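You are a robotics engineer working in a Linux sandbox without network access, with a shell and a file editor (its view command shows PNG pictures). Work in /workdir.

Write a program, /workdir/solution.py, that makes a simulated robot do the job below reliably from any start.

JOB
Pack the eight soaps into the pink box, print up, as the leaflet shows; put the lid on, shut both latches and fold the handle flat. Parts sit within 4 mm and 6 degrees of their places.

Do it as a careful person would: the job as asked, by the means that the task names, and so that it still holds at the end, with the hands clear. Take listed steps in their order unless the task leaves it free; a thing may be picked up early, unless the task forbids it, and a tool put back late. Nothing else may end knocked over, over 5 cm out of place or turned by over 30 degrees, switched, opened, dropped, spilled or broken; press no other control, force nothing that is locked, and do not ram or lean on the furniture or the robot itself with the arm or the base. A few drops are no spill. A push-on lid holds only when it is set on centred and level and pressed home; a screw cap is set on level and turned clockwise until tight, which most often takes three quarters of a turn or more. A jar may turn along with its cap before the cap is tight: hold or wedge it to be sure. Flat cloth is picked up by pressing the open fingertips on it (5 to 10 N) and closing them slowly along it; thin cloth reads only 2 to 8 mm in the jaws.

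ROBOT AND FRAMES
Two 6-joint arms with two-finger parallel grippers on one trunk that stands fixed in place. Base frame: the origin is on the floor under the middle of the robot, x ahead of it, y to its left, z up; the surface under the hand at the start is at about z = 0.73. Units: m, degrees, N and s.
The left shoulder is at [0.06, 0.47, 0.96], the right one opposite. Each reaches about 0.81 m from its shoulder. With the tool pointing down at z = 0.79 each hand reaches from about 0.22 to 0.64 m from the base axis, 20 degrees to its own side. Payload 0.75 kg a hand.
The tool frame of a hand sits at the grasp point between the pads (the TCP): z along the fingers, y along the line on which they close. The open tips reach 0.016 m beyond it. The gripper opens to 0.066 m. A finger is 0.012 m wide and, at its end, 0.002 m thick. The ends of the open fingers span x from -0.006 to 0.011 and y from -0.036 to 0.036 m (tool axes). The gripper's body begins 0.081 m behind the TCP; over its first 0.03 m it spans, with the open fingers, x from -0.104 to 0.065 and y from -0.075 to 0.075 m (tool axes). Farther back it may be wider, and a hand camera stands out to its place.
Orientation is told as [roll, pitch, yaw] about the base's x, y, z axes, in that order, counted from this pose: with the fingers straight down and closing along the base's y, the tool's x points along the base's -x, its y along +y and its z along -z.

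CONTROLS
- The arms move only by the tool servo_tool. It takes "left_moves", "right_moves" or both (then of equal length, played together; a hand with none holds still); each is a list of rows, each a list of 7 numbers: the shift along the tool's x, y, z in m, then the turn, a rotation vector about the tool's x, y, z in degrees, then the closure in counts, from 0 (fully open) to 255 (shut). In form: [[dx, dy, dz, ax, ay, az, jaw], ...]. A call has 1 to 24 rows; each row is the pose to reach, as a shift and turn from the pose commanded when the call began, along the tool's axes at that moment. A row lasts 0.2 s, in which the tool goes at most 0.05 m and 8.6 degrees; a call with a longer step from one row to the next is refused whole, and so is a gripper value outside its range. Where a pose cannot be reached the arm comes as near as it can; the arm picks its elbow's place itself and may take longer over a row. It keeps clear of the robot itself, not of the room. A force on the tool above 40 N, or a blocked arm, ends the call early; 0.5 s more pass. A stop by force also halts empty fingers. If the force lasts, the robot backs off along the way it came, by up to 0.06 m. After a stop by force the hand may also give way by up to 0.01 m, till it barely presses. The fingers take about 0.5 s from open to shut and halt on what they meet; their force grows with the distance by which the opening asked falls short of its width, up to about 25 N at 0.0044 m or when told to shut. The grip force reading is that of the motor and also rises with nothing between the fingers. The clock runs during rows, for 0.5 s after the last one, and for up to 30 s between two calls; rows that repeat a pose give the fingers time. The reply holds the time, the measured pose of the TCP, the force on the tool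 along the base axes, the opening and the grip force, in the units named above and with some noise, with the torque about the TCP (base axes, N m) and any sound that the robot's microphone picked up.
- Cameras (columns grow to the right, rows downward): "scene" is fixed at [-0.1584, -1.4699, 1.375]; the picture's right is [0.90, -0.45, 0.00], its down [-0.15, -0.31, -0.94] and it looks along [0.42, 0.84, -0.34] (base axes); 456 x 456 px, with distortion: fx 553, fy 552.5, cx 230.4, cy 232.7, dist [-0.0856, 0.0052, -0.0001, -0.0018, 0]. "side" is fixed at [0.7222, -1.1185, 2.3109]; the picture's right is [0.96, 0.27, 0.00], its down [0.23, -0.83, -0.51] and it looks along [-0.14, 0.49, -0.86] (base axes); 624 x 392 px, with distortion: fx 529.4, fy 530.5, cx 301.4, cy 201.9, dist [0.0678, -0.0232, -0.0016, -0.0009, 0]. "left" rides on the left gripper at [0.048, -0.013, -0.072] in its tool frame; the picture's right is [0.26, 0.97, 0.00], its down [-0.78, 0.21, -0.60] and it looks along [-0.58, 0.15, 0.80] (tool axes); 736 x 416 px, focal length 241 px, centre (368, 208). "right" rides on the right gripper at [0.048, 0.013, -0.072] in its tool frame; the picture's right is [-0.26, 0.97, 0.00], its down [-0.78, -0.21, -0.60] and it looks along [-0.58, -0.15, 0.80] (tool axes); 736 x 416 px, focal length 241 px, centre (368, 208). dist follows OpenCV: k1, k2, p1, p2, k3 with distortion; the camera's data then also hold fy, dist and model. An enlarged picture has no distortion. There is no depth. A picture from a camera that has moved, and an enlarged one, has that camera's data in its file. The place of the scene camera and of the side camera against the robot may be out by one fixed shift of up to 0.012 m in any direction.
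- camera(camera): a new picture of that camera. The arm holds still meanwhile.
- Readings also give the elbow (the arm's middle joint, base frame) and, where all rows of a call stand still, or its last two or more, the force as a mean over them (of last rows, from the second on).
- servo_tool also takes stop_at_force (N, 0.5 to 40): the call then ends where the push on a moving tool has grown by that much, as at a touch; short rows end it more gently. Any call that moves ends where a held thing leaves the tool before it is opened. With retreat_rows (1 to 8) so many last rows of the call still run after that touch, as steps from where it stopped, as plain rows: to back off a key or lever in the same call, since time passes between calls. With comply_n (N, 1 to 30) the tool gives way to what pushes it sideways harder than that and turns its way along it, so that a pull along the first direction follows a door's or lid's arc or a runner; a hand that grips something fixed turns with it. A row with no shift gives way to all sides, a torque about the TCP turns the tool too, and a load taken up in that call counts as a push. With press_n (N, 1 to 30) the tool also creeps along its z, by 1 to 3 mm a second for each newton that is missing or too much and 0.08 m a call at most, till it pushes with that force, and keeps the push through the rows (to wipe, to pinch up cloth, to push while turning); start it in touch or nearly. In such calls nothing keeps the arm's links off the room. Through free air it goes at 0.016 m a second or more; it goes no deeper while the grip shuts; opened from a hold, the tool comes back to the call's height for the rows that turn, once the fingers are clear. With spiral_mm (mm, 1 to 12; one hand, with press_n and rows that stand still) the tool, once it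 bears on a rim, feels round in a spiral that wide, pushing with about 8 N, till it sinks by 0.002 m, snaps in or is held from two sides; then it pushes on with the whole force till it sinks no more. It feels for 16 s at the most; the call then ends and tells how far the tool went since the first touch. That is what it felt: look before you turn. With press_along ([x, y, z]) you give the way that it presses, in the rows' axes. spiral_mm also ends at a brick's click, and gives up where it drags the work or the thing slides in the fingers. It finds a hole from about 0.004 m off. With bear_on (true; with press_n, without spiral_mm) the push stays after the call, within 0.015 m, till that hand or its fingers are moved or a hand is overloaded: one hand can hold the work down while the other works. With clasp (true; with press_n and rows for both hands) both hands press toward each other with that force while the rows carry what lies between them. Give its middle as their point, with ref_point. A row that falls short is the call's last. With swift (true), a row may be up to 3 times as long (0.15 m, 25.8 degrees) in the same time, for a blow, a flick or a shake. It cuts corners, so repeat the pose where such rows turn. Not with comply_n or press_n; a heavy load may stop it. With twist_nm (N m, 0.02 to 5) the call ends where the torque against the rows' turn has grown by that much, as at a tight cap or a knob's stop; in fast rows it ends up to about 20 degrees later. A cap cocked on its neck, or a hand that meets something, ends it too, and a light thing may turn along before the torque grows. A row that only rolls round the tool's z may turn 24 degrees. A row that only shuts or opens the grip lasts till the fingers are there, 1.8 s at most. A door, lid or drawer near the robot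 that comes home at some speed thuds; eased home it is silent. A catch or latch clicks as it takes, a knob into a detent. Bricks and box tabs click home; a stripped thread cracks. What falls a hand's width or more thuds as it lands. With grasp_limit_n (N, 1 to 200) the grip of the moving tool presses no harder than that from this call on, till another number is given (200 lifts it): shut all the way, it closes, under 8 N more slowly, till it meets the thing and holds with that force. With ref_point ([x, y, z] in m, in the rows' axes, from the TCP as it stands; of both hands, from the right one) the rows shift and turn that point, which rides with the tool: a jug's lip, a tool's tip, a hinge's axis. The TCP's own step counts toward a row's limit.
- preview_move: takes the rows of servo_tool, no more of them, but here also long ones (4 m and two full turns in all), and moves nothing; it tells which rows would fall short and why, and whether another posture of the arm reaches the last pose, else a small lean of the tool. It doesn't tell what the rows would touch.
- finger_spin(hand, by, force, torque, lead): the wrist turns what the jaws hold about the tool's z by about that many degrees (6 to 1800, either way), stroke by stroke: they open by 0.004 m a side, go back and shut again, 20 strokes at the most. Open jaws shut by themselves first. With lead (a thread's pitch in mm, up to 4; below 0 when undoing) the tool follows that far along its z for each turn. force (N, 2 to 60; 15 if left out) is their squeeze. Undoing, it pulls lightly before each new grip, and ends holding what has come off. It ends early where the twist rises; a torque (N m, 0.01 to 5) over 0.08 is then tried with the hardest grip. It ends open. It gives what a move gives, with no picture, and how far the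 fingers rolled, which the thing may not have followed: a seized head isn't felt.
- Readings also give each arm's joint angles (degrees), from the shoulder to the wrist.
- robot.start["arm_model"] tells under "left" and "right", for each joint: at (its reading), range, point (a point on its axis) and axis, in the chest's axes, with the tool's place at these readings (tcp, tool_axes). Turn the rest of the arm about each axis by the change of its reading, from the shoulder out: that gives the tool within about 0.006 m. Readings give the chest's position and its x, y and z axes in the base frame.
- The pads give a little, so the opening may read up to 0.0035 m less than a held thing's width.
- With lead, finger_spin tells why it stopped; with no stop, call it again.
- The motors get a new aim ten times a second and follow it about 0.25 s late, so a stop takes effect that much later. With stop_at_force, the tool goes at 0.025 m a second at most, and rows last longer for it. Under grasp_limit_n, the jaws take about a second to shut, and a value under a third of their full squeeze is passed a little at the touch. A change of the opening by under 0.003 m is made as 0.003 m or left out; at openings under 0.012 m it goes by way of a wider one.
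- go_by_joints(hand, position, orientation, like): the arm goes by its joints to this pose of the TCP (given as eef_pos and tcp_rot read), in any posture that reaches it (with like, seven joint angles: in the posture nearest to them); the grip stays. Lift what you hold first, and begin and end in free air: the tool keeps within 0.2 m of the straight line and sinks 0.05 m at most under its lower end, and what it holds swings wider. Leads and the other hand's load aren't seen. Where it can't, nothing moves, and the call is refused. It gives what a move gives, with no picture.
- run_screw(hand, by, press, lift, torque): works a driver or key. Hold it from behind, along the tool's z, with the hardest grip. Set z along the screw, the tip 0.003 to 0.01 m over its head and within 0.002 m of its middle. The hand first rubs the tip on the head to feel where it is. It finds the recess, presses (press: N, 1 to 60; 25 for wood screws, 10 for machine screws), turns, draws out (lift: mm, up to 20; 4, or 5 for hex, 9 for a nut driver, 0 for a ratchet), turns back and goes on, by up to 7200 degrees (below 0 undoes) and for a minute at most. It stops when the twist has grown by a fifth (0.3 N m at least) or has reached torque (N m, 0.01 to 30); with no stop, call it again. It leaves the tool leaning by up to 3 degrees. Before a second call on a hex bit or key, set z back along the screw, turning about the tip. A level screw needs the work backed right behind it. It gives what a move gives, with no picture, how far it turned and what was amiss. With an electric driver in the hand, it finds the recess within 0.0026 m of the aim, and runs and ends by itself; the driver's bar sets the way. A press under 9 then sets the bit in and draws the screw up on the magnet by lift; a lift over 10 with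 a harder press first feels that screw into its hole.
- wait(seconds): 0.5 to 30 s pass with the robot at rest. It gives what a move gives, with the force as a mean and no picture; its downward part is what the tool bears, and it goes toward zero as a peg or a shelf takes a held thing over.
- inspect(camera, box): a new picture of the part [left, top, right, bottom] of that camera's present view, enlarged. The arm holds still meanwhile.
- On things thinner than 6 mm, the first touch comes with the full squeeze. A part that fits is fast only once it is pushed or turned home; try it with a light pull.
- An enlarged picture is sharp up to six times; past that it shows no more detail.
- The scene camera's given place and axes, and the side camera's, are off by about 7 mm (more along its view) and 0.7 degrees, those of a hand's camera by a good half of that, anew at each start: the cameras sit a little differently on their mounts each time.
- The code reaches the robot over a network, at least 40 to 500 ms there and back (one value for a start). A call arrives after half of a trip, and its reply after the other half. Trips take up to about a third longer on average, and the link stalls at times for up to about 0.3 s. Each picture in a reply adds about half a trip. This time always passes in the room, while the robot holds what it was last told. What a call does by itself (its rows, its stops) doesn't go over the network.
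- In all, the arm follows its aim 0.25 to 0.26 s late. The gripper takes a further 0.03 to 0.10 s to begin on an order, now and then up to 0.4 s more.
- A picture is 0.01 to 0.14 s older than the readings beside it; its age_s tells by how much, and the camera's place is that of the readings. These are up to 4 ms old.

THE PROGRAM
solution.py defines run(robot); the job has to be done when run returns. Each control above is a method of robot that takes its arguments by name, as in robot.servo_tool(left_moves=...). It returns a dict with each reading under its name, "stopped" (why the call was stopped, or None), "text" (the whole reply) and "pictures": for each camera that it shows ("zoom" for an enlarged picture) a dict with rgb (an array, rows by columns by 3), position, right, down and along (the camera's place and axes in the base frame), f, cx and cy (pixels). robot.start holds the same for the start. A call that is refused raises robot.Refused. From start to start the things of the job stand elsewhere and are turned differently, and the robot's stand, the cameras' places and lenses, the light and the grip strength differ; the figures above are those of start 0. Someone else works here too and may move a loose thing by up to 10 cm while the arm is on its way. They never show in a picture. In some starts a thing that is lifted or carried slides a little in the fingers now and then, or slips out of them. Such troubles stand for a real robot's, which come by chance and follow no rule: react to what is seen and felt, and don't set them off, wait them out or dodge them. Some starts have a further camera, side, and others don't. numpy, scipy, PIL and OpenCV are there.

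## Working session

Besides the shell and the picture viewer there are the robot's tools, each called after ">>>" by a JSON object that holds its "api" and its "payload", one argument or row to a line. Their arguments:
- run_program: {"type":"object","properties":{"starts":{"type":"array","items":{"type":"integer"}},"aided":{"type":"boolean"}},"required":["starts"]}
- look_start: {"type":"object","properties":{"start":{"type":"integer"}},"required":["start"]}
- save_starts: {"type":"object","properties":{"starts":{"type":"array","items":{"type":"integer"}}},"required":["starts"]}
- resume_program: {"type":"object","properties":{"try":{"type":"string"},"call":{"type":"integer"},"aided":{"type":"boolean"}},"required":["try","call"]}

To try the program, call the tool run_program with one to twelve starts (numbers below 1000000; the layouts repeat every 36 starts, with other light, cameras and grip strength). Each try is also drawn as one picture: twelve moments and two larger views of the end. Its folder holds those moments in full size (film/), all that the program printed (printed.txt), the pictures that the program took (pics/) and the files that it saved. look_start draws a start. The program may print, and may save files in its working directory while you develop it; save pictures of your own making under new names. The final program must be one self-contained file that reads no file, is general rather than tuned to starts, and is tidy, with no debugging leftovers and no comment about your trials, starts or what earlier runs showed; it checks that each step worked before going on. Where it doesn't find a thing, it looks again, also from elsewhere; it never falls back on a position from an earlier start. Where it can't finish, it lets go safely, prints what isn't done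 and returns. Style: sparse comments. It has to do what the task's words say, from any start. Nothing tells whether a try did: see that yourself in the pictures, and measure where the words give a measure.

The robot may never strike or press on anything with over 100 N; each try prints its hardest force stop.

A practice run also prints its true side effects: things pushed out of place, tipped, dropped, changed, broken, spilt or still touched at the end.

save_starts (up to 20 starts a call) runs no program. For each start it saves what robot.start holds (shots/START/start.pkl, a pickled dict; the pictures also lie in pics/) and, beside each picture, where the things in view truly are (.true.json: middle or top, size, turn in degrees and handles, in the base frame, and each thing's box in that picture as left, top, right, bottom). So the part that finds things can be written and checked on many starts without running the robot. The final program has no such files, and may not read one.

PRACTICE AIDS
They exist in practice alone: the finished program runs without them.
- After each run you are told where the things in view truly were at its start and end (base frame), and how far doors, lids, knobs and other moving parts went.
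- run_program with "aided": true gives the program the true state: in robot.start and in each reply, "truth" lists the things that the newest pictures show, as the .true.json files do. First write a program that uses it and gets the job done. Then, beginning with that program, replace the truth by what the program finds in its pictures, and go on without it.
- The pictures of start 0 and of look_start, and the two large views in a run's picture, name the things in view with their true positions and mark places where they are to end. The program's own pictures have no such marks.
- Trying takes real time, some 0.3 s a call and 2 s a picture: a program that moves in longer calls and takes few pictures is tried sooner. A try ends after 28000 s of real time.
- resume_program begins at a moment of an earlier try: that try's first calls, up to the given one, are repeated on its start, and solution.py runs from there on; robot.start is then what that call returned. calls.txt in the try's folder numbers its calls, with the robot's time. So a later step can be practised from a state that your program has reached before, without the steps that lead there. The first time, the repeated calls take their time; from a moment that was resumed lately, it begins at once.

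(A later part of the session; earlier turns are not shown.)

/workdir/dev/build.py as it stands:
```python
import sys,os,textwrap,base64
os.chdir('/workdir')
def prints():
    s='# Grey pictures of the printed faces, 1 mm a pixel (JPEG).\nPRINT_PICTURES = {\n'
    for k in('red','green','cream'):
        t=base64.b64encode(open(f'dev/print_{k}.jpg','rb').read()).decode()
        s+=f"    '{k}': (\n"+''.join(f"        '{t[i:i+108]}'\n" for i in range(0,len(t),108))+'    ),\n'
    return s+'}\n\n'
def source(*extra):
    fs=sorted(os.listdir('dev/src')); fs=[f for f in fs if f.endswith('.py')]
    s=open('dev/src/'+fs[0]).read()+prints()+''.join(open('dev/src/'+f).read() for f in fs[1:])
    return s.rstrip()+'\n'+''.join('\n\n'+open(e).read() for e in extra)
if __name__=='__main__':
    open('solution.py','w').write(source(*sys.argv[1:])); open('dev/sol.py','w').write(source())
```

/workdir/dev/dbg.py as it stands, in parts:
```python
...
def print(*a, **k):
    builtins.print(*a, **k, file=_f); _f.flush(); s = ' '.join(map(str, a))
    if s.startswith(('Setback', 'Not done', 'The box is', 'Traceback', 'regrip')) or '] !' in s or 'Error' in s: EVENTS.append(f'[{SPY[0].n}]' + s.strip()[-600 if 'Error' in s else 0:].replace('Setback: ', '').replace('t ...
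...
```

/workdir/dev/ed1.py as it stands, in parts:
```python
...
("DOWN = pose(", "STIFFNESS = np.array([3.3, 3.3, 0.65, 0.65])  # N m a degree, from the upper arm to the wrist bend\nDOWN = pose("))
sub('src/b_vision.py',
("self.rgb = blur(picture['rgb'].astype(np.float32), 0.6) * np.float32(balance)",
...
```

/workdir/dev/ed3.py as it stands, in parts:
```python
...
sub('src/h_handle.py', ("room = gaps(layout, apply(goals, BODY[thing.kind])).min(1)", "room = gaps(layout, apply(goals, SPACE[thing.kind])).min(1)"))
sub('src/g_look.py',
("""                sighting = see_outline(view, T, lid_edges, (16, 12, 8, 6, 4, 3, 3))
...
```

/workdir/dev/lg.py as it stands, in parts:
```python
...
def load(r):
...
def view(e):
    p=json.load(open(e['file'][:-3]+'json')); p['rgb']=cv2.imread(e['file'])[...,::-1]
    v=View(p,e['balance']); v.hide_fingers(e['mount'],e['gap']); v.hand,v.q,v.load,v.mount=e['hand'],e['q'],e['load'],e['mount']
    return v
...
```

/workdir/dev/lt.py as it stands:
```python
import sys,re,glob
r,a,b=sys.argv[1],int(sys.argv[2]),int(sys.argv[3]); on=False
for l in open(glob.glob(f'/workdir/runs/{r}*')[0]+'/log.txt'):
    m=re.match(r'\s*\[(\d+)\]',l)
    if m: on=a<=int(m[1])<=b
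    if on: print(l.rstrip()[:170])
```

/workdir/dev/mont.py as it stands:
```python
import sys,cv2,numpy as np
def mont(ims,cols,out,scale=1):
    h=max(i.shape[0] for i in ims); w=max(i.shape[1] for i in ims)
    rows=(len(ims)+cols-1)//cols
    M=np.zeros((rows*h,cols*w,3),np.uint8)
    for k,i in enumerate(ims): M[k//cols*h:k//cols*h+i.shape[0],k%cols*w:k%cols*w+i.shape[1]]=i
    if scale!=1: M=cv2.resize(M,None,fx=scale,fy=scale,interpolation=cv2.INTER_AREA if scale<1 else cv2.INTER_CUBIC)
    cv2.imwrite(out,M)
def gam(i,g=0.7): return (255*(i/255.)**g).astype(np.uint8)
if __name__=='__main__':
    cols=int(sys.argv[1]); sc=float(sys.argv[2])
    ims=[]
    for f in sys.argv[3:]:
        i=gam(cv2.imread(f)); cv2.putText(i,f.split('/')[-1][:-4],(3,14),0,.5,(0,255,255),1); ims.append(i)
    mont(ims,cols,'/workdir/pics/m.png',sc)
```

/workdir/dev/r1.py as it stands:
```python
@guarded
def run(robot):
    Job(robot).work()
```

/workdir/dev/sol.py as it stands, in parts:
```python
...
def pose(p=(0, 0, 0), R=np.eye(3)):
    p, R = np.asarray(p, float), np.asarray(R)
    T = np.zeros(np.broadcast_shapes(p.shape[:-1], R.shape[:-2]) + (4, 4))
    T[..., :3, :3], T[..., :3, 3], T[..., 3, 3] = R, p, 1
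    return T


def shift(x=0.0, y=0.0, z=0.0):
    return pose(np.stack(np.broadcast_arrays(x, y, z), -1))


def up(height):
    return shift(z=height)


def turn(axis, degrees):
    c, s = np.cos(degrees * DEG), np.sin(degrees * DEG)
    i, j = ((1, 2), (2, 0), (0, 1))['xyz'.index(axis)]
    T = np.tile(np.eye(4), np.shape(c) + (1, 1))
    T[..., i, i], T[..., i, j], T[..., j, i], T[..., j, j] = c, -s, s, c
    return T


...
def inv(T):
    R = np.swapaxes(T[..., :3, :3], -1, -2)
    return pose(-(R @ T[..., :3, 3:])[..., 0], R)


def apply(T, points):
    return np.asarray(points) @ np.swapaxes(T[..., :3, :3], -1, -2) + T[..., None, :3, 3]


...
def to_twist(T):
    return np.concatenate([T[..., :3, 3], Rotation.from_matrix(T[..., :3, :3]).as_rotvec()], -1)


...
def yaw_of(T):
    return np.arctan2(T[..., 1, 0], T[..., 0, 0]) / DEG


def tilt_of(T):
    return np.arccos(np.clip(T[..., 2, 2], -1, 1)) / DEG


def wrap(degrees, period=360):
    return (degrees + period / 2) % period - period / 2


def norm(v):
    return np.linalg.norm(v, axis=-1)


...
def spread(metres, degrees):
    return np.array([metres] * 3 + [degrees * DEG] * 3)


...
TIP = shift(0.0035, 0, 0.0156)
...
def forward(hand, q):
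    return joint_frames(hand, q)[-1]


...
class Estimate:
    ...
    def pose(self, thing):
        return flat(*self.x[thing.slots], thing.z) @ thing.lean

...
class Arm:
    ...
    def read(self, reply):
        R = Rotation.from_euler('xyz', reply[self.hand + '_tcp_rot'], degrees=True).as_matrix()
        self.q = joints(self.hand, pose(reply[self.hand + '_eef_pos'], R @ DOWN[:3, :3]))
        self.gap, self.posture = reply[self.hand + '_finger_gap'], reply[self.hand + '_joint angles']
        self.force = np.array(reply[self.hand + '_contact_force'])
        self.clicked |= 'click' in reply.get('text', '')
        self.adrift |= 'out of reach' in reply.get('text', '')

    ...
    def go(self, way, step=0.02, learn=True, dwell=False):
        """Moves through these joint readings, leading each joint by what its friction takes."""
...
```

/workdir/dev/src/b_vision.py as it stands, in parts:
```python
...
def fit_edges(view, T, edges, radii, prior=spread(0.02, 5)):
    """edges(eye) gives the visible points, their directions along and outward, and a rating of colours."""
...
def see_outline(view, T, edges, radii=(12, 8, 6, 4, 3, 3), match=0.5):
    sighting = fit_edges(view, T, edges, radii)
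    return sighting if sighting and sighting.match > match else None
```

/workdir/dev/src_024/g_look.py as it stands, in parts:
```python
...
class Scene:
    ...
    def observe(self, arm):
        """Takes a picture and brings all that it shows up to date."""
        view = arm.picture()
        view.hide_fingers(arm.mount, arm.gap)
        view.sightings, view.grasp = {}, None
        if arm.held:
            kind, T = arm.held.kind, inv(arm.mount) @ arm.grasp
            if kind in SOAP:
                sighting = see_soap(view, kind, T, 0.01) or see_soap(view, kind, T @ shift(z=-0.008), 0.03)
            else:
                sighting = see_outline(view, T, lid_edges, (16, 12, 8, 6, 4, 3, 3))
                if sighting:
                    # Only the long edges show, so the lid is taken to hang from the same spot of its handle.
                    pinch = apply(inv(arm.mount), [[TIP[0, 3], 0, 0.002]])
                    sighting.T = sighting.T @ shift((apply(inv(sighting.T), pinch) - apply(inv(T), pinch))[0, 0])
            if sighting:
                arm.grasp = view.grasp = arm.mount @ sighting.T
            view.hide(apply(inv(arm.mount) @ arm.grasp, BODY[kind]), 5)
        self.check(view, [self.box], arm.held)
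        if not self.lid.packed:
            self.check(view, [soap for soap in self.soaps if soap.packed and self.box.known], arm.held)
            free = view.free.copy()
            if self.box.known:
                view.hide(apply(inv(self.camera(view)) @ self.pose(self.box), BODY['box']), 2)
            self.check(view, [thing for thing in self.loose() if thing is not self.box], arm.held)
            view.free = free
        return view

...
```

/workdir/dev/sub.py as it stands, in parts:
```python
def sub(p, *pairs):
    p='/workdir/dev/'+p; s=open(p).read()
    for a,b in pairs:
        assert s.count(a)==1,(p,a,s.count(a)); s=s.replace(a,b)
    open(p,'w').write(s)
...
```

```bash
cd /workdir/runs && grep -H "^lid " 024*/log.txt | cut -c10-170; cd ../dev; python lt.py 024_start110 470 532 | cut -c1-150; cat t40.py
```

```text
101/log.txt:lid [  0.5   0.8 140.7] 0.8 [-2.4 -1.3 15.6] [([0.408, -0.269, 0.88], -81.0, 0), ([0.407, -0.268, 0.805], 98.0, 0)]
105/log.txt:lid [  0.8   0.9 140.4] 0.3 [1.1 0.7 2. ] [([0.437, -0.278, 0.88], 97.0, 0), ([0.437, -0.278, 0.805], -83.0, 0)]
110/log.txt:lid [ -2.7   3.8 145.9] 5.0 [0.8 0.2 7.1] [([0.39, -0.243, 0.88], -82.0, 0), ([0.39, -0.245, 0.805], -82.0, 0)]
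110/log.txt:lid [  0.7   2.1 149.3] 5.1 [-0.7 -2.3 18.2] [([0.389, -0.241, 0.885], -82.0, 2), ([0.39, -0.245, 0.805], -82.0, 0)]
110/log.txt:lid [ -5.8   2.8 145. ] 4.8 [-0.2 -0.7  7.3] [([0.391, -0.247, 0.88], -82.0, 0), ([0.39, -0.245, 0.805], -82.0, 0)]
110/log.txt:lid [ -2.4   4.7 145.4] 4.8 [2.1 0.3 0.6] [([0.388, -0.244, 0.88], -82.0, 0), ([0.39, -0.245, 0.805], -82.0, 0)]
110/log.txt:lid [  0.6  -3.2 149.2] 2.1 [ 1.2 -1.9 19.4] [([0.4, -0.241, 0.886], -82.0, 4), ([0.39, -0.245, 0.805], -82.0, 0)]
110/log.txt:lid [  6.7  -0.6 149.7] 2.5 [-1.4  0.1 15.1] [([0.393, -0.237, 0.888], -80.0, 3), ([0.39, -0.245, 0.805], -82.0, 0)]
110/log.txt:lid [ -3.6  -5.  140.9] 3.0 [-0.9 -3.3 17. ] [([0.394, -0.249, 0.889], -82.0, 4), ([0.39, -0.244, 0.805], -82.0, 0)]
110/log.txt:lid [ -4.    2.8 145.9] 4.9 [-1.2 -1.2 13.3] [([0.391, -0.244, 0.88], -82.0, 0), ([0.39, -0.244, 0.805], -82.0, 0)]
110/log.txt:lid [  2.2   0.4 149.7] 5.7 [-2.5 -0.7 17.5] [([0.392, -0.239, 0.885], -82.0, 2), ([0.39, -0.244, 0.805], -82.0, 0)]
110/log.txt:lid [  0.7  -0.6 140.6] 0.4 [ 0.5 -0.1 12.8] [([0.391, -0.243, 0.88], -82.0, 0), ([0.39, -0.244, 0.805], -82.0, 0)]
111/log.txt:lid [  1.4  -0.4 140.8] 0.1 [ 1.7  0.9 10.8] [([0.471, -0.265, 0.88], 98.0, 0), ([0.472, -0.265, 0.805], -82.0, 0)]
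113/log.txt:lid [  1.4   2.  141.2] 0.3 [ 2.1  0.4 10.7] [([0.463, -0.275, 0.88], 97.0, 0), ([0.461, -0.274, 0.805], -83.0, 0)]
115/log.txt:lid [  0.6   1.  148.4] 0.6 [ 2.8  0.3 13.8] [([0.435, -0.291, 0.886], 97.0, 4), ([0.429, -0.29, 0.805], -83.0, 0)]
115/log.txt:lid [  6.7   7.  140.7] 0.8 [ 6.2  3.8 12.2] [([0.428, -0.298, 0.88], 98.0, 0), ([0.429, -0.297, 0.805], -82.0, 0)]
125/log.txt:lid [  0.5  -1.9 140.9] 0.6 [ 2.7 -0.8 11.8] [([0.424, -0.262, 0.88], 99.0, 0), ([0.425, -0.264, 0.805], -81.0, 0)]
131/log.txt:lid [  0.7   1.2 141. ] 0.0 [ 0.6 -0.7 13.9] [([0.407, -0.291, 0.88], 99.0, 0), ([0.408, -0.289, 0.805], -81.0, 0)]
   [470] r sees c0.88 g0.75
   [473] r sees b0.91 c0.92 g0.87 c0.92 l1.00
PACKED 7 True True [-1.3  0.4] -0.2 true (array([-1.8,  0.6,  0. ]), np.float64(0.0))
-- checkpoint 473 cpu 51 wall 759
   [475] r sees b0.92 c0.92 g0.87 c0.93
   [478] r sees b0.97 g0.91 c0.94
   [481] r sees
   [492] r sees   tip in lid [-0.4  1.5 37.3] [0.5 0.8 0.1]
   [496] r sees   tip in lid [-0.4  1.4 37.2] [0.5 0.8 0.1]
   [500] r sees   tip in lid [-0.4  1.4 37.2] [0.5 0.8 0.1]
   [503] r sees   tip in lid [-1.6  4.9 32.2] [0.8 5.9 3.6]
lid [ -2.7   3.8 145.9] 5.0 [0.8 0.2 7.1] [([0.39, -0.243, 0.88], -82.0, 0), ([0.39, -0.245, 0.805], -82.0, 0)]
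   [506] r sees   tip in lid [-0.5  0.9 37.2] [0.4 1.2 0.1]
   [512] r sees   tip in lid [-0.5  1.  37.2] [0.4 1.3 0.1]
   [516] r sees   tip in lid [-1.7  4.2 32.6] [0.8 6.  2.1]
lid [  0.7   2.1 149.3] 5.1 [-0.7 -2.3 18.2] [([0.389, -0.241, 0.885], -82.0, 2), ([0.39, -0.245, 0.805], -82.0, 0)]
   [519] r sees   tip in lid [-1.   1.4 35.2] [0.5 3.3 0.3]
   [524] r sees   tip in lid [-0.5  0.9 34.9] [0.5 1.  0.1]
   [532] r sees   tip in lid [-1.6  4.6 30.6] [0.8 5.9 3.6]
lid [ -5.8   2.8 145. ] 4.8 [-0.2 -0.7  7.3] [([0.391, -0.247, 0.88], -82.0, 0), ([0.39, -0.245, 0.805], -82.0, 0)]
from lg import *
L=load(sys.argv[1]); out=[]
for n in map(int,sys.argv[2:]):
    e=L[n]; v=view(e); i=img(e); Ci=inv(e['cam'])
    if e['grasp'] is not None:
        T=inv(e['mount'])@e['grasp']; dots(i,v,T,lid_edges(inv(T)[:3,3])[0],(0,255,0))
    dots(i,v,Ci@e['poses'][0][1],outline_points(RIM_OUT,BOX_HEIGHT)[0],(255,0,0)); out.append(i)
    tr={t['name']:t for t in e['truth']}
    if 'soap box lid' in tr and e['grasp'] is not None:
        S=e['cam']@inv(e['mount'])@e['grasp']; l=tr['soap box lid']; b=tr.get('storage box'); B=e['poses'][0][1]
        print(n,'lid est',S[:3,3].round(4),yaw_of(S).round(1),'true',l['centre'],l['yaw'],l.get('tilt'),'| box est',B[:2,3].round(4),yaw_of(B).round(1),'true',b and (b['centre'],b['yaw']))
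mont(out,2,'/workdir/pics/m.png',0.9)
```

```bash
cd /workdir/dev && python t40.py 024_start110 500 503 647 703
```

```text
500 lid est [ 0.3973 -0.2421  0.8831] -81.7 true [0.39, -0.244, 0.892] -82.0 1 | box est [ 0.3973 -0.2425] 98.3 true ([0.39, -0.245, 0.805], -82.0)
503 lid est [ 0.394  -0.2457  0.8759] -84.9 true [0.39, -0.243, 0.88] -82.0 0 | box est [ 0.3973 -0.2425] 98.3 true ([0.39, -0.245, 0.805], -82.0)
647 lid est [ 0.3954 -0.2467  0.8759] 95.1 true [0.391, -0.244, 0.88] -82.0 0 | box est [ 0.3976 -0.2423] 98.3 true ([0.39, -0.244, 0.805], -82.0)
703 lid est [ 0.3982 -0.2415  0.8706] 98.5 true [0.391, -0.243, 0.88] -82.0 0 | box est [ 0.3977 -0.2423] 98.3 true ([0.39, -0.244, 0.805], -82.0)
```

View /workdir/pics/m.png

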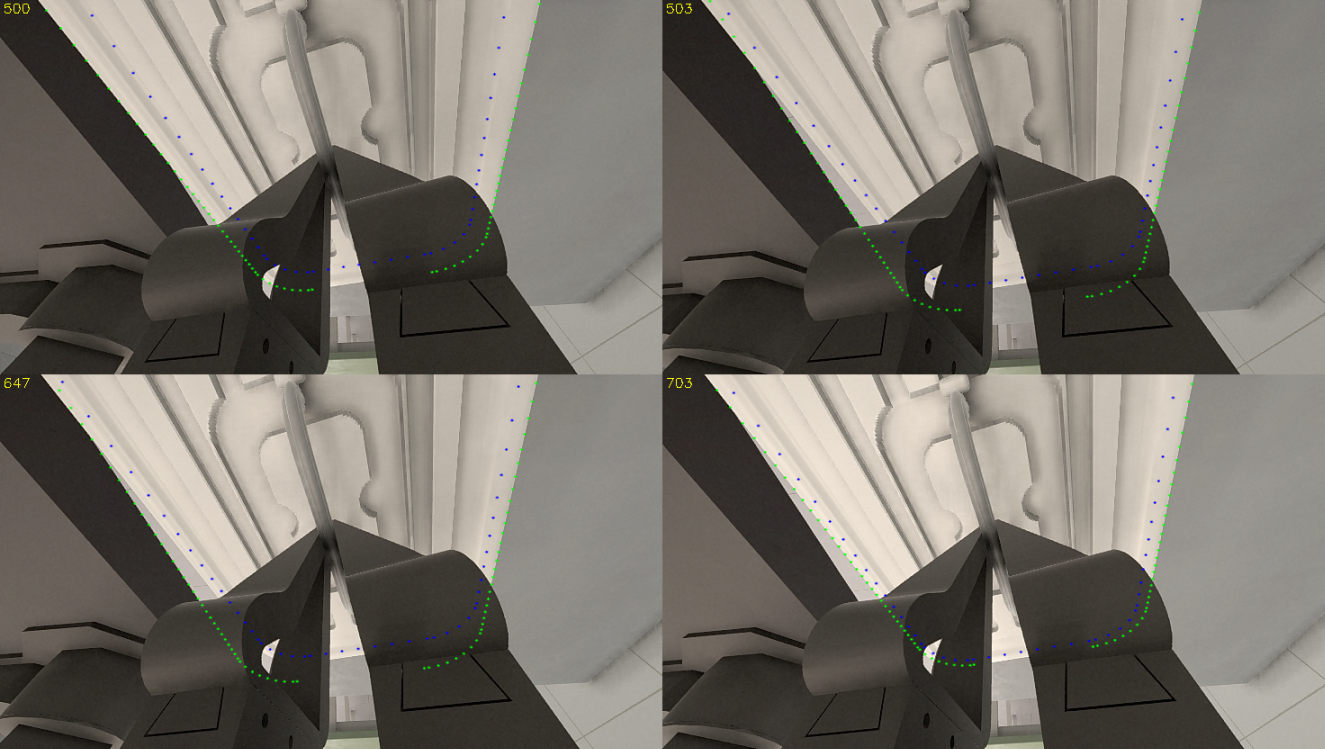

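```bash
cd /workdir/dev && grep -B12 -A8 -m1 "^lid " ../runs/024_start115/log.txt | cut -c1-150; n=$(grep "tip in lid" ../runs/024_start115/log.txt | grep -oP '\[\K\d+(?=\] . sees)' | head -7 | paste -sd' '); python t40.py 024_start115 $n; for s in 101 105 111 113 125 131; do grep "tip in lid" ../runs/024_start$s/log.txt | cut -c1-90 | sed -n '1p;$p'; done
```

```text
   [450] r sees c0.91  
   [453] r sees b0.94 g0.83 c0.90 c0.89  
PACKED 7 True True [-0.6  0.2] -0.0 true (array([-0.6,  0.5,  0. ]), np.float64(0.0))
-- checkpoint 453 cpu 106 wall 870
   [455] r sees b0.91 g0.83 c0.90 c0.88  
   [458] r sees b0.93 g0.90 c0.93 l0.97  
   [461] r sees   
   [463] r sees   
   [474] r sees   tip in lid [ 1.2  2.4 38.6] [ 0.2 -0.2 -0.2]
   [478] r sees   tip in lid [ 0.3  5.7 33. ] [0.6 3.6 2.5]
   [483] r sees   tip in lid [ 0.5  5.2 37.8] [0.7 2.7 0. ]
   [492] r sees   tip in lid [ 0.5  9.1 34.7] [1.4 2.8 0. ]
lid [  0.6   1.  148.4] 0.6 [ 2.8  0.3 13.8] [([0.435, -0.291, 0.886], 97.0, 4), ([0.429, -0.29, 0.805], -83.0, 0)]
   [495] r sees   tip in lid [-0.5 10.5 27.3] [1.6 6.8 2.7]
   [503] r sees   NOT IN HAND
   [506] r sees   NOT IN HAND
   [510] r sees   NOT IN HAND
   [513] r sees   NOT IN HAND
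lid [  6.7   7.  140.7] 0.8 [ 6.2  3.8 12.2] [([0.428, -0.298, 0.88], 98.0, 0), ([0.429, -0.297, 0.805], -82.0, 0)]
   [518] r sees b1.00  
-- checkpoint 518 cpu 108 wall 965
51 lid est [ 0.4865 -0.6223  0.7681] 72.3 true [0.47, -0.617, 0.777] -108.0 1 | box est [ 0.4467 -0.244 ] -89.7 true ([0.438, -0.25, 0.805], -90.0)
53 lid est [ 0.482  -0.6641  0.7642] 46.8 true [0.467, -0.659, 0.773] -133.0 0 | box est [ 0.4467 -0.244 ] -89.7 true ([0.438, -0.25, 0.805], -90.0)
474 lid est [ 0.4784 -0.6625  0.7601] 47.4 true [0.464, -0.661, 0.77] -133.0 0 | box est [ 0.4387 -0.2851] -82.5 true ([0.429, -0.29, 0.805], -83.0)
478 lid est [ 0.4409 -0.2918  0.9206] -85.4 true [0.436, -0.295, 0.923] 97.0 1 | box est [ 0.4387 -0.2851] -82.5 true ([0.429, -0.29, 0.805], -83.0)
483 lid est [ 0.4399 -0.2842  0.8791] -80.2 true [0.433, -0.29, 0.887] 99.0 4 | box est [ 0.4387 -0.2851] -82.5 true ([0.429, -0.29, 0.805], -83.0)
492 lid est [ 0.4398 -0.2855  0.8784] -82.6 true [0.435, -0.291, 0.886] 97.0 4 | box est [ 0.4387 -0.2851] -82.5 true ([0.429, -0.29, 0.805], -83.0)
495 lid est [ 0.4345 -0.2896  0.9018] -85.4 true [0.433, -0.293, 0.902] 97.0 3 | box est [ 0.4387 -0.2851] -82.5 true ([0.429, -0.29, 0.805], -83.0)
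   [416] r sees   tip in lid [-1.6  1.4 37.1] [0.3 0.9 0. ]
   [434] r sees   tip in lid [-2.2  2.9 36.9] [0.5 3.3 0.3]
   [550] r sees   tip in lid [-0.6  0.6 40.4] [ -0.3  -0.3 179.8]
   [563] r sees   tip in lid [-0.6 -0.6 40. ] [ -0.   -0.1 179.7]
   [455] r sees   tip in lid [-0.2  2.2 37.1] [ 0.2 -0.7 -0.1]
   [469] r sees   tip in lid [-0.2 -0.9 37.1] [-0.3 -0.8 -0.2]
   [426] r sees   tip in lid [ 0.9 -1.7 37.8] [  -0.     0.9 -179.9]
   [440] r sees   tip in lid [ 0.9 -3.7 37.5] [   0.3    1.  -180. ]
   [512] r sees   tip in lid [-1.   3.2 38.9] [0.6 0.8 0.2]
   [524] r sees   tip in lid [-1.1  4.1 38.7] [0.8 1.  0.1]
   [459] r sees   tip in lid [ 0.3  3.2 35.6] [  0.7 -11.3  -0.3]
   [470] r sees   tip in lid [ 0.3 -0.1 35.5] [  0.2 -11.4  -0.5]
```

View /workdir/pics/m.png

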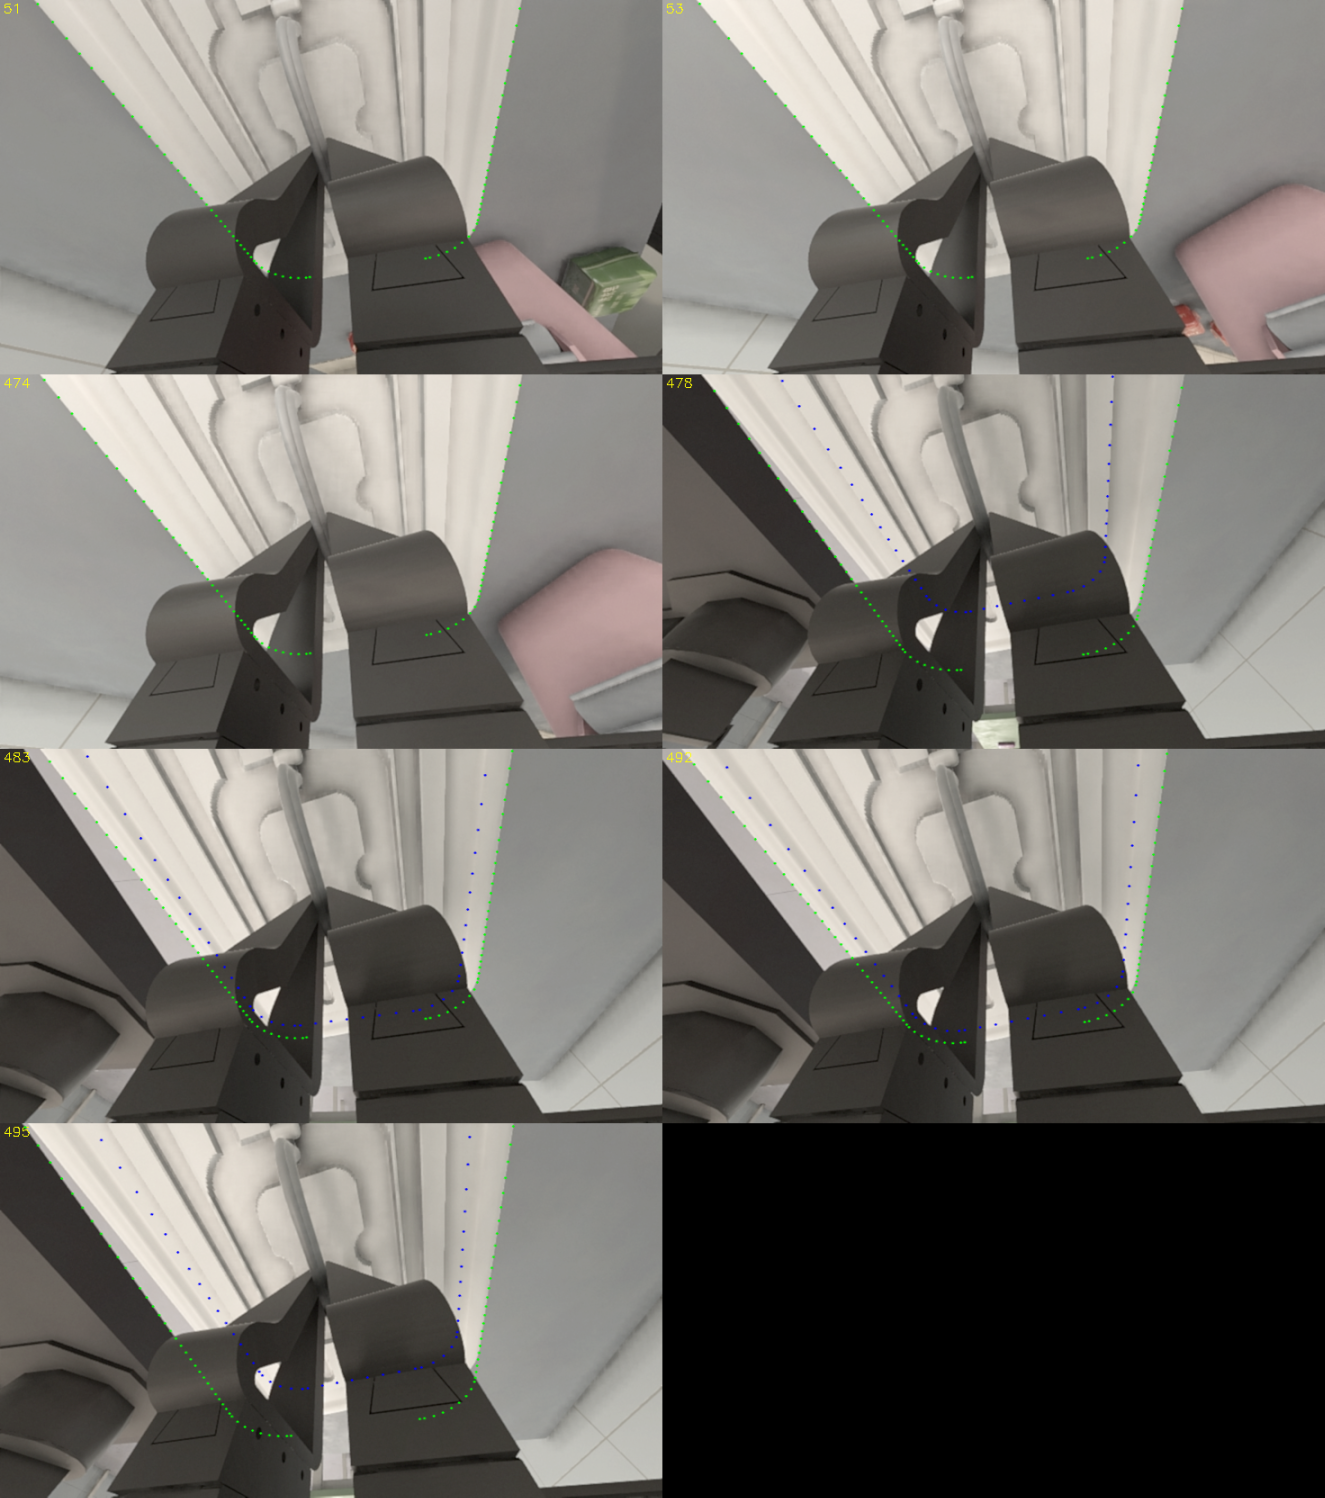

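```bash
cd /workdir/dev && cd .. && python dev/build.py dev/dbg.py dev/r1.py && cd dev && cat > t44.py <<'E'
from lg import *
import re
def anchored(s,T,mount):
    pinch=apply(inv(mount),[[TIP[0,3],0,0.002]]); s.T=s.T@shift((apply(inv(s.T),pinch)-apply(inv(T),pinch))[0,0]); return s
for d in sorted(glob.glob('/workdir/runs/02[124]*')):
    r=os.path.basename(d); txt=open(d+'/log.txt').read()
    ns=[int(n) for n in re.findall(r'\[(\d+)\] r sees.*tip in lid',txt)]
    if not ns: continue
    L=load(r); keys=sorted(L); g=None
    for n in ns:
        e=L[n]; v=view(e); prev=L[keys[keys.index(n)-1]]
        if prev['grasp'] is None or g is None:
            g=inv(e['cam']@inv(e['mount']))@up(.04)@prev['poses'][1][1]; first=True
            g=max((g,g@turn('z',180)),key=lambda G:(inv(G)@e['grasp'])[0,0]); g=pose(e['grasp'][:3,3]*[0,0,1]+g[:3,3]*[1,1,0],g[:3,:3])
        else: first=False
        T=inv(e['mount'])@g; out=[]
        ss=[fit_edges(v,T,lid_edges,rad) for rad in((4,3,3),(8,6,4,3,3),(16,12,8,6,4,3,3))]
        tr={t['name']:t for t in e['truth']}
        for s in ss:
            if not s: out.append('   --   '); continue
            s=anchored(s,T,e['mount']); G=e['mount']@s.T; t=to_twist(inv(g)@G)/spread(.001,1)
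            out.append(f'{s.match:.2f} {t[1:].round(0).astype(int)}')
        best=max((s for s in ss if s),key=lambda s:s.match-0.04*ss.index(s),default=None)
        if best: g=e['mount']@best.T
        S=e['cam']@inv(e['mount'])@g; l=tr.get('soap box lid'); b=tr.get('storage box'); msg=''
        if l and b and norm(np.subtract(l['centre'],b['centre'])[:2])<.03:
            B=e['poses'][0][1]; msg=f"err {(((S@up(.011))[:3,3]-B[:3,3]*[1,1,0]-np.array(l['centre'])+np.array(b['centre'])*[1,1,0])*1000).round().astype(int)} yaw {wrap(yaw_of(S)-l['yaw'],180):.0f} tilt {tilt_of(S):.0f}/{l['tilt']}"
        print(r[2:3]+r[-3:],n,'F' if first else ' ',' | '.join(out),best and ss.index(best),msg)
E
python t44.py 2>&1 | grep -v "^4110 \(5[3-9]\|6[0-2]\)" | cut -c1-150 | tail -90
```

```text
Traceback (most recent call last):
  File "/workdir/dev/t44.py", line 6, in <module>
    r=os.path.basename(d); txt=open(d+'/log.txt').read()
                               ~~~~^^^^^^^^^^^^^^
FileNotFoundError: [Errno 2] No such file or directory: '/workdir/runs/021_start0/log.txt'
```

```bash
cd /workdir/dev && sed -i 's/02\[124\]/02[24]/' t44.py && python t44.py 2>&1 | grep -v "^4110 \(5[3-9]\|6[0-2]\)" | cut -c1-150 | tail -100
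```

```text
2110 562 F    --    |    --    |    --    None 
2110 567      --    |    --    |    --    None err [-11   4   4] yaw 0 tilt 3/2
2110 572      --    |    --    |    --    None err [-11   4   3] yaw 0 tilt 4/1
2110 578   1.00 [0 1 0 6 0] | 1.00 [0 1 0 6 0] | 1.00 [0 1 0 6 0] 0 err [-6  2  2] yaw 0 tilt 2/4
2110 582   1.00 [-1  0  0  0  0] | 1.00 [-1  0  0  0  0] | 1.00 [-1  0  0  0  0] 0 err [-5  3  2] yaw 0 tilt 2/4
2110 585   1.00 [0 0 0 0 0] | 1.00 [0 0 0 0 0] | 1.00 [0 0 0 0 0] 0 err [-6  3  2] yaw 0 tilt 2/4
2110 588   1.00 [0 0 0 0 0] | 1.00 [0 0 0 0 0] | 1.00 [0 0 0 0 0] 0 err [-5  3  2] yaw 0 tilt 2/4
2110 590   1.00 [0 0 0 0 0] | 1.00 [0 0 0 0 0] | 1.00 [0 0 0 0 0] 0 
2110 600 F    --    |    --    |    --    None 
2110 602      --    |    --    |    --    None 
2110 604      --    |    --    |    --    None 
2110 606      --    |    --    |    --    None 
2110 608      --    |    --    |    --    None 
2110 610      --    |    --    |    --    None 
2110 620 F    --    |    --    |    --    None 
2110 622      --    |    --    |    --    None 
2110 624      --    |    --    |    --    None 
2110 626      --    |    --    |    --    None 
2110 629      --    |    --    |    --    None 
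2110 631      --    |    --    |    --    None 
2110 633      --    |    --    |    --    None 
2110 636      --    |    --    |    --    None 
2110 664 F 1.00 [-1  0  0  0  0] | 1.00 [-1  0  0  0  0] | 1.00 [-1  0  0  0  0] 0 
2110 668   1.00 [1 0 0 0 0] | 1.00 [1 0 0 0 0] | 1.00 [1 0 0 0 0] 0 err [-1 18  2] yaw 1 tilt 1/2
2110 675      --    | 1.00 [-2  0  0  0  0] | 1.00 [-2  0  0  0  0] 1 err [-3 17  2] yaw 0 tilt 0/0
2110 679      --    |    --    | 1.00 [-4  1 -1  2  0] 2 err [-4 18  4] yaw 0 tilt 2/3
2110 683   1.00 [2 0 0 0 0] | 1.00 [2 0 0 0 0] | 1.00 [2 0 0 0 0] 0 err [-3 18  3] yaw 0 tilt 3/3
2110 686   1.00 [0 0 0 0 0] | 1.00 [0 0 0 0 0] | 1.00 [0 0 0 0 0] 0 err [-4 17  3] yaw 0 tilt 3/3
2110 689   1.00 [0 0 0 0 0] | 1.00 [0 0 0 0 0] | 1.00 [0 0 0 0 0] 0 err [-3 17  3] yaw 0 tilt 3/3
2110 691   1.00 [0 0 0 0 0] | 1.00 [0 0 0 0 0] | 1.00 [0 0 0 0 0] 0 
2110 701 F    --    |    --    |    --    None 
2110 703      --    |    --    |    --    None 
2110 705      --    |    --    |    --    None 
2110 707      --    |    --    |    --    None 
2110 709      --    |    --    |    --    None 
2110 711      --    |    --    |    --    None 
2110 721 F    --    |    --    |    --    None 
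2110 723      --    |    --    |    --    None 
2110 725      --    |    --    |    --    None 
2110 727      --    |    --    |    --    None 
2110 729      --    |    --    |    --    None 
2110 731      --    |    --    |    --    None 
2110 733      --    |    --    |    --    None 
2110 736      --    |    --    |    --    None 
2112 323 F 1.00 [ 0  0  0 -1  0] | 1.00 [ 0  0  0 -1  0] | 1.00 [ 0  0  0 -1  0] 0 
2112 327   1.00 [0 0 0 0 0] | 1.00 [0 0 0 0 0] | 1.00 [0 0 0 0 0] 0 err [ 0 -1  3] yaw 0 tilt 1/0
2112 334   1.00 [0 0 0 0 0] | 1.00 [0 0 0 0 0] | 1.00 [0 0 0 0 0] 0 err [ 0 -1  2] yaw 0 tilt 0/0
2112 342   1.00 [0 1 0 0 0] | 1.00 [0 1 0 0 0] | 1.00 [0 1 0 0 0] 0 err [ 0 -1  2] yaw 0 tilt 1/0
4101 416 F 1.00 [-1  0  0  0  0] | 1.00 [-1  0  0  0  0] | 1.00 [-1  0  0  0  0] 0 
4101 420   1.00 [0 0 0 0 0] | 1.00 [0 0 0 0 0] | 1.00 [0 0 0 0 0] 0 err [-1 -3  2] yaw 0 tilt 1/0
4101 425   0.94 [0 0 0 0 0] | 0.94 [0 0 0 0 0] | 0.58 [-1  2  0 -2 -1] 0 err [ 0 -2  2] yaw 0 tilt 1/2
4101 434   1.00 [-2  0  0 -3  0] | 1.00 [-2  0  0 -3  0] | 1.00 [-2  0  0 -3  0] 0 err [ 0 -3  2] yaw 0 tilt 1/0
4105 550 F 1.00 [-1  0  0 -1  0] | 1.00 [-1  0  0 -1  0] | 1.00 [-1  0  0 -1  0] 0 
4105 554   1.00 [-2  0  0  0  0] | 1.00 [-2  0  0  0  0] | 1.00 [-2  0  0  0  0] 0 err [4 0 2] yaw -0 tilt 2/4
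4105 559   1.00 [0 0 0 0 0] | 1.00 [0 0 0 0 0] | 1.00 [0 0 0 0 0] 0 err [4 0 1] yaw 1 tilt 1/1
4105 563      --    | 1.00 [3 0 0 0 0] | 1.00 [3 0 0 0 0] 1 err [1 0 1] yaw 1 tilt 0/0
4110 492 F 1.00 [0 0 0 0 0] | 1.00 [0 0 0 0 0] | 1.00 [0 0 0 0 0] 0 
4110 496   1.00 [0 0 0 0 0] | 1.00 [0 0 0 0 0] | 1.00 [0 0 0 0 0] 0 err [-1 -1  2] yaw 0 tilt 1/1
4110 500   0.93 [0 0 0 0 0] | 0.93 [0 0 0 0 0] | 0.93 [0 0 0 0 0] 0 err [ 0 -1  2] yaw 0 tilt 1/1
4110 503   0.97 [0 0 0 0 0] | 0.97 [0 0 0 0 0] | 0.89 [-4  5  0 -5 -3] 0 err [ 0 -1  2] yaw 1 tilt 0/0
4110 506   0.93 [1 0 0 0 0] | 0.93 [1 0 0 0 0] | 0.93 [1 0 0 0 0] 0 err [ 0 -1  2] yaw 1 tilt 0/0
4110 512   0.93 [0 0 0 0 0] | 0.93 [0 0 0 0 0] | 0.93 [0 0 0 0 0] 0 err [ 0 -1  2] yaw 0 tilt 1/1
4110 516   0.93 [-2  2  0 -2  0] | 0.93 [-2  2  0 -2  0] | 0.76 [-4  5  0 -5 -2] 0 err [ 0 -1  2] yaw 1 tilt 3/2
4110 519   1.00 [1 0 0 0 0] | 1.00 [1 0 0 0 0] | 1.00 [1 0 0 0 0] 0 err [ 0 -1  2] yaw 1 tilt 2/2
4110 524   0.97 [0 0 0 2 0] | 0.97 [0 0 0 2 0] | 0.97 [0 0 0 2 0] 0 err [ 1 -1  2] yaw 1 tilt 2/3
4110 632   1.00 [0 0 0 0 0] | 1.00 [0 0 0 0 0] | 1.00 [0 0 0 0 0] 0 err [ 1 -1  2] yaw -0 tilt 0/1
4110 639   0.97 [-1  0  0  0  0] | 0.97 [-1  0  0  0  0] | 0.97 [-1  0  0  0  0] 0 err [1 0 2] yaw 0 tilt 0/0
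4110 647      --    | 0.97 [3 0 0 0 0] | 0.97 [3 0 0 0 0] 1 err [ 0 -2  2] yaw 1 tilt 0/0
4110 650   0.93 [0 0 0 0 0] | 0.93 [0 0 0 0 0] | 0.93 [0 0 0 0 0] 0 err [ 0 -1  2] yaw 1 tilt 1/0
4110 656   0.93 [-1  0  0  0  0] | 0.93 [-1  0  0  0  0] | 0.93 [-1  0  0  0  0] 0 err [ 0 -1  2] yaw 0 tilt 1/0
4110 663      --    | 0.93 [3 3 0 3 0] | 0.86 [ 5  6  1  6 -2] 1 err [-1 -1  3] yaw 0 tilt 3/2
4110 667   1.00 [-1  0  0  0  0] | 1.00 [-1  0  0  0  0] | 1.00 [-1  0  0  0  0] 0 err [ 0 -1  2] yaw 0 tilt 2/2
4110 670   1.00 [0 0 0 0 0] | 1.00 [0 0 0 0 0] | 1.00 [0 0 0 0 0] 0 
4110 688 F 1.00 [2 0 0 1 0] | 1.00 [2 0 0 1 0] | 1.00 [2 0 0 1 0] 0 
4110 692   1.00 [0 0 0 0 0] | 1.00 [0 0 0 0 0] | 1.00 [0 0 0 0 0] 0 err [ 0 -1  2] yaw 1 tilt 1/1
4110 699   0.97 [0 0 0 0 0] | 0.93 [0 0 0 0 0] | 0.87 [0 0 0 0 0] 0 err [ 0 -1  1] yaw 0 tilt 1/1
4110 703      --    | 0.97 [3 0 0 0 0] | 0.97 [3 0 0 0 0] 1 err [ 0 -1  2] yaw 1 tilt 0/0
4111 455 F    --    | 0.39 [ 2 -2  0  0  0] | 0.76 [4 0 0 0 0] 2 
4111 459   0.63 [-1  0  0  0  0] | 0.63 [-1  0  0  0  0] | 0.63 [-1  0  0  0  0] 0 err [ 3 -3  3] yaw 1 tilt 0/1
4111 464   0.76 [0 0 0 0 0] | 0.76 [0 0 0 0 0] | 0.76 [0 0 0 0 0] 0 err [ 3 -4  2] yaw 0 tilt 0/1
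4111 469      --    |    --    | 0.77 [4 0 1 0 0] 2 err [ 1 -3  2] yaw 1 tilt 0/0
4113 426 F 1.00 [-1  0  0  0  0] | 1.00 [-1  0  0  0  0] | 1.00 [-1  0  0  0  0] 0 
4113 429   1.00 [0 0 0 0 0] | 1.00 [0 0 0 0 0] | 1.00 [0 0 0 0 0] 0 err [ 0 -3  3] yaw 0 tilt 1/0
4113 433   1.00 [0 0 0 0 0] | 1.00 [0 0 0 0 0] | 1.00 [0 0 0 0 0] 0 err [ 0 -3  3] yaw -0 tilt 0/1
4113 440      --    | 1.00 [2 0 0 0 0] | 1.00 [2 0 0 0 0] 1 err [ 0 -3  2] yaw 0 tilt 1/0
4115 51 F    --    | 1.00 [-3  0  0  0  0] | 1.00 [-3  0  0  0  0] 1 
4115 53   1.00 [0 0 0 0 0] | 1.00 [0 0 0 0 0] | 1.00 [0 0 0 0 0] 0 
4115 474 F    --    | 1.00 [4 0 1 0 0] | 1.00 [4 0 1 0 0] 1 
4115 478   0.96 [0 0 0 0 0] | 0.96 [0 0 0 0 0] | 1.00 [-4  6  0 -4 -3] 0 err [-1  0  3] yaw 0 tilt 1/1
4115 483      --    | 1.00 [-3  1  0 -3  0] | 1.00 [-3  1  0 -3  0] 1 err [-2 -1  3] yaw 1 tilt 1/4
4115 492      --    |    --    | 1.00 [-4  3 -1  0  0] 2 err [-4 -1  3] yaw 0 tilt 0/4
4115 495      --    | 1.00 [3 0 0 0 0] | 1.00 [-2  8  0 -4 -3] 1 err [-3  0  3] yaw 0 tilt 1/3
4125 512 F    --    | 0.57 [-2  2  0  0  0] | 1.00 [-4  0 -1 -1  0] 2 
4125 516   0.96 [0 0 0 0 0] | 0.96 [0 0 0 0 0] | 0.96 [0 0 0 0 0] 0 err [-1 -1  3] yaw 1 tilt 1/1
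4125 520   1.00 [1 0 0 0 0] | 1.00 [1 0 0 0 0] | 1.00 [1 0 0 0 0] 0 err [-1 -1  2] yaw 1 tilt 0/0
4125 524   1.00 [-2  0  0  0  0] | 1.00 [-2  0  0  0  0] | 1.00 [-2  0  0  0  0] 0 err [-1 -2  2] yaw 1 tilt 0/0
4131 459 F 1.00 [ 2 -1  0  1  0] | 1.00 [ 2 -1  0  1  0] | 1.00 [ 2 -1  0  1  0] 0 
4131 463   1.00 [0 0 0 0 0] | 1.00 [0 0 0 0 0] | 1.00 [0 0 0 0 0] 0 err [0 9 2] yaw 1 tilt 1/1
4131 467   1.00 [0 0 0 0 0] | 1.00 [0 0 0 0 0] | 1.00 [0 0 0 0 0] 0 err [0 9 3] yaw 1 tilt 1/0
4131 470      --    | 1.00 [4 0 1 0 0] | 1.00 [4 0 1 0 0] 1 err [-2  8  2] yaw 1 tilt 0/0
```

```bash
cd /workdir/dev && python - <<'E'
from sub import *
sub('src/g_look.py',('''                sighting = see_outline(view, T, lid_edges, (16, 12, 8, 6, 4, 3, 3))
''','''                sighting = see_nearest(view, T, lid_edges)
'''))
sub('src/b_vision.py',('''    return sighting if sighting and sighting.match > match else None
''','''    return sighting if sighting and sighting.match > match else None


def see_nearest(view, T, edges):
    """The fit of an outline that is nearest to T, since edges behind the thing may fit as well."""
    fits = [see_outline(view, T, edges, (16, 12, 8, 6, 4, 3, 3)[start:]) for start in (4, 2, 0)]
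    return max(filter(None, fits), key=lambda fit: fit.match - 0.08 * fits.index(fit), default=None)
'''))
E
cat > t45.py <<'E'
from lg import *
import re
for d in sorted(glob.glob('/workdir/runs/02[1-9]*')):
    if not os.path.exists(d+'/log.txt'): continue
    r=os.path.basename(d); txt=open(d+'/log.txt').read(); L=load(r); G=pickle.load(open(d+'/go.pkl','rb'))
    for n,row in re.findall(r'\[(\d+)\] ! stopped in row (\d+).*left the tool',txt):
        n=int(n); a=[e for k,e in L.items() if k<n][-1]; b=[e for k,e in L.items() if k>n][:3]
        g=[x for x in G if x['n']<n][-1]; T=forward(g['hand'],g['q'])
        odd={(t['name'],tuple(t['centre']),t['tilt']) for e in b for t in e['truth'] if t.get('tilt',0)>1 and t['name']!='leaflet'}
        print(r,n,'row',row,g['hand'],'last go at',g['n'],T[:3,3].round(2),'held' if a['grasp'] is not None else 'lifting',odd)
E
python t45.py; grep -h "left the tool" ../runs/0*/printed.txt | wc -l; grep -l "slip\|left the" ../runs/024*/*.txt | head -3; ls ../runs/024_start105
```

```text
022_start102 175 row 10 right last go at 171 [ 0.37 -0.03  0.79] held set()
022_start105 130 row 8 right last go at 128 [ 0.56 -0.08  0.77] lifting set()
2
../runs/024_start105/log.txt
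../runs/024_start107/log.txt
../runs/024_start110/log.txt
calls.txt
film
film.png
go.pkl
log.pkl
log.txt
pics
printed.txt
s136.pkl
s156.pkl
s255.pkl
s283.pkl
s311.pkl
s356.pkl
s36.pkl
s408.pkl
s469.pkl
s530.pkl
s567.pkl
s596.pkl
s624.pkl
s655.pkl
solution.pyTraceback (most recent call last):
  File "/workdir/dev/t45.py", line 5, in <module>
    r=os.path.basename(d); txt=open(d+'/log.txt').read(); L=load(r); G=pickle.load(open(d+'/go.pkl','rb'))
                                                            ~~~~^^^
  File "/workdir/dev/lg.py", line 13, in load
    off=cams[-1]-max(e['n'] for e in L) if int(calls[-1][0])>L[-1]['n']+60 else 0
                                                             ~^^^^
IndexError: list index out of range
```

```bash
cd /workdir/dev && sed -i 's/02\[1-9\]\*/02[24]*/' t45.py && python t45.py; grep -c "left the tool" ../runs/024*/log.txt; grep -h "Setback" ../runs/024*/log.txt | sort | uniq -c | sort -rn; python lt.py 024_start107 92 112
```

```text
022_start102 175 row 10 right last go at 171 [ 0.37 -0.03  0.79] held set()
022_start105 130 row 8 right last go at 128 [ 0.56 -0.08  0.77] lifting set()
024_start105 165 row 9 right last go at 163 [0.28 0.11 0.77] lifting set()
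024_start105 221 row 9 right last go at 219 [0.27 0.13 0.77] lifting set()
024_start105 420 row 8 left last go at 418 [0.37 0.19 0.79] held set()
024_start105 499 row 8 right last go at 497 [ 0.37 -0.03  0.76] lifting set()
024_start107 106 row 6 right last go at 104 [ 0.41 -0.27  0.78] held set()
024_start110 171 row 8 right last go at 169 [ 0.35 -0.73  0.78] lifting set()
024_start110 410 row 6 right last go at 407 [ 0.34 -0.01  0.79] held set()
024_start110 607 row 10 right last go at 605 [ 0.37 -0.46  0.93] lifting set()
024_start111 387 row 9 left last go at 385 [0.57 0.2  0.79] held set()
024_start125 263 row 18 left last go at 261 [0.43 0.05 0.79] held set()
../runs/024_start101/log.txt:0
../runs/024_start104/log.txt:0
../runs/024_start105/log.txt:4
../runs/024_start106/log.txt:0
../runs/024_start107/log.txt:1
../runs/024_start110/log.txt:3
../runs/024_start111/log.txt:1
../runs/024_start113/log.txt:0
../runs/024_start115/log.txt:0
../runs/024_start119/log.txt:0
../runs/024_start125/log.txt:1
../runs/024_start131/log.txt:0
     10 Setback: the red soap does not follow the fingers
     10 Setback: the box is not where it was
      7 Setback: the right arm was stopped
      6 Setback: not found: green soap
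      5 Setback: not found: red soap
      3 Setback: the left arm was stopped
      2 Setback: the lid does not go down
      2 Setback: no room for the box
      2 Setback: a latch has not shut
      1 Setback: the red soap lies elsewhere
      1 Setback: the fingers missed the red soap
      1 Setback: a finger landed on the red soap
   [93] r sees b0.86 r0.82 g0.88
PACKED 0 True True [  0.3 -71. ] 0.1 true (array([  0. , -71. ,  -0.5]), np.float64(0.0))
-- checkpoint 93 cpu 22 wall 200
regrip [0.    9.    0.005] 0.005137241867804648
   [105] r sees   tip in red [ 4.4  0.2 -9.9] [ 0.1 -8.4 -0.2]
placing [10. -2.] 0.0039
   [106] ! stopped in row 6 (right hand): the held thing left the tool; the commanded pose is now the measured one
Setback: the right arm was stopped
   [110] r sees b1.00 r0.83 g0.89 c0.94 lost:r
```

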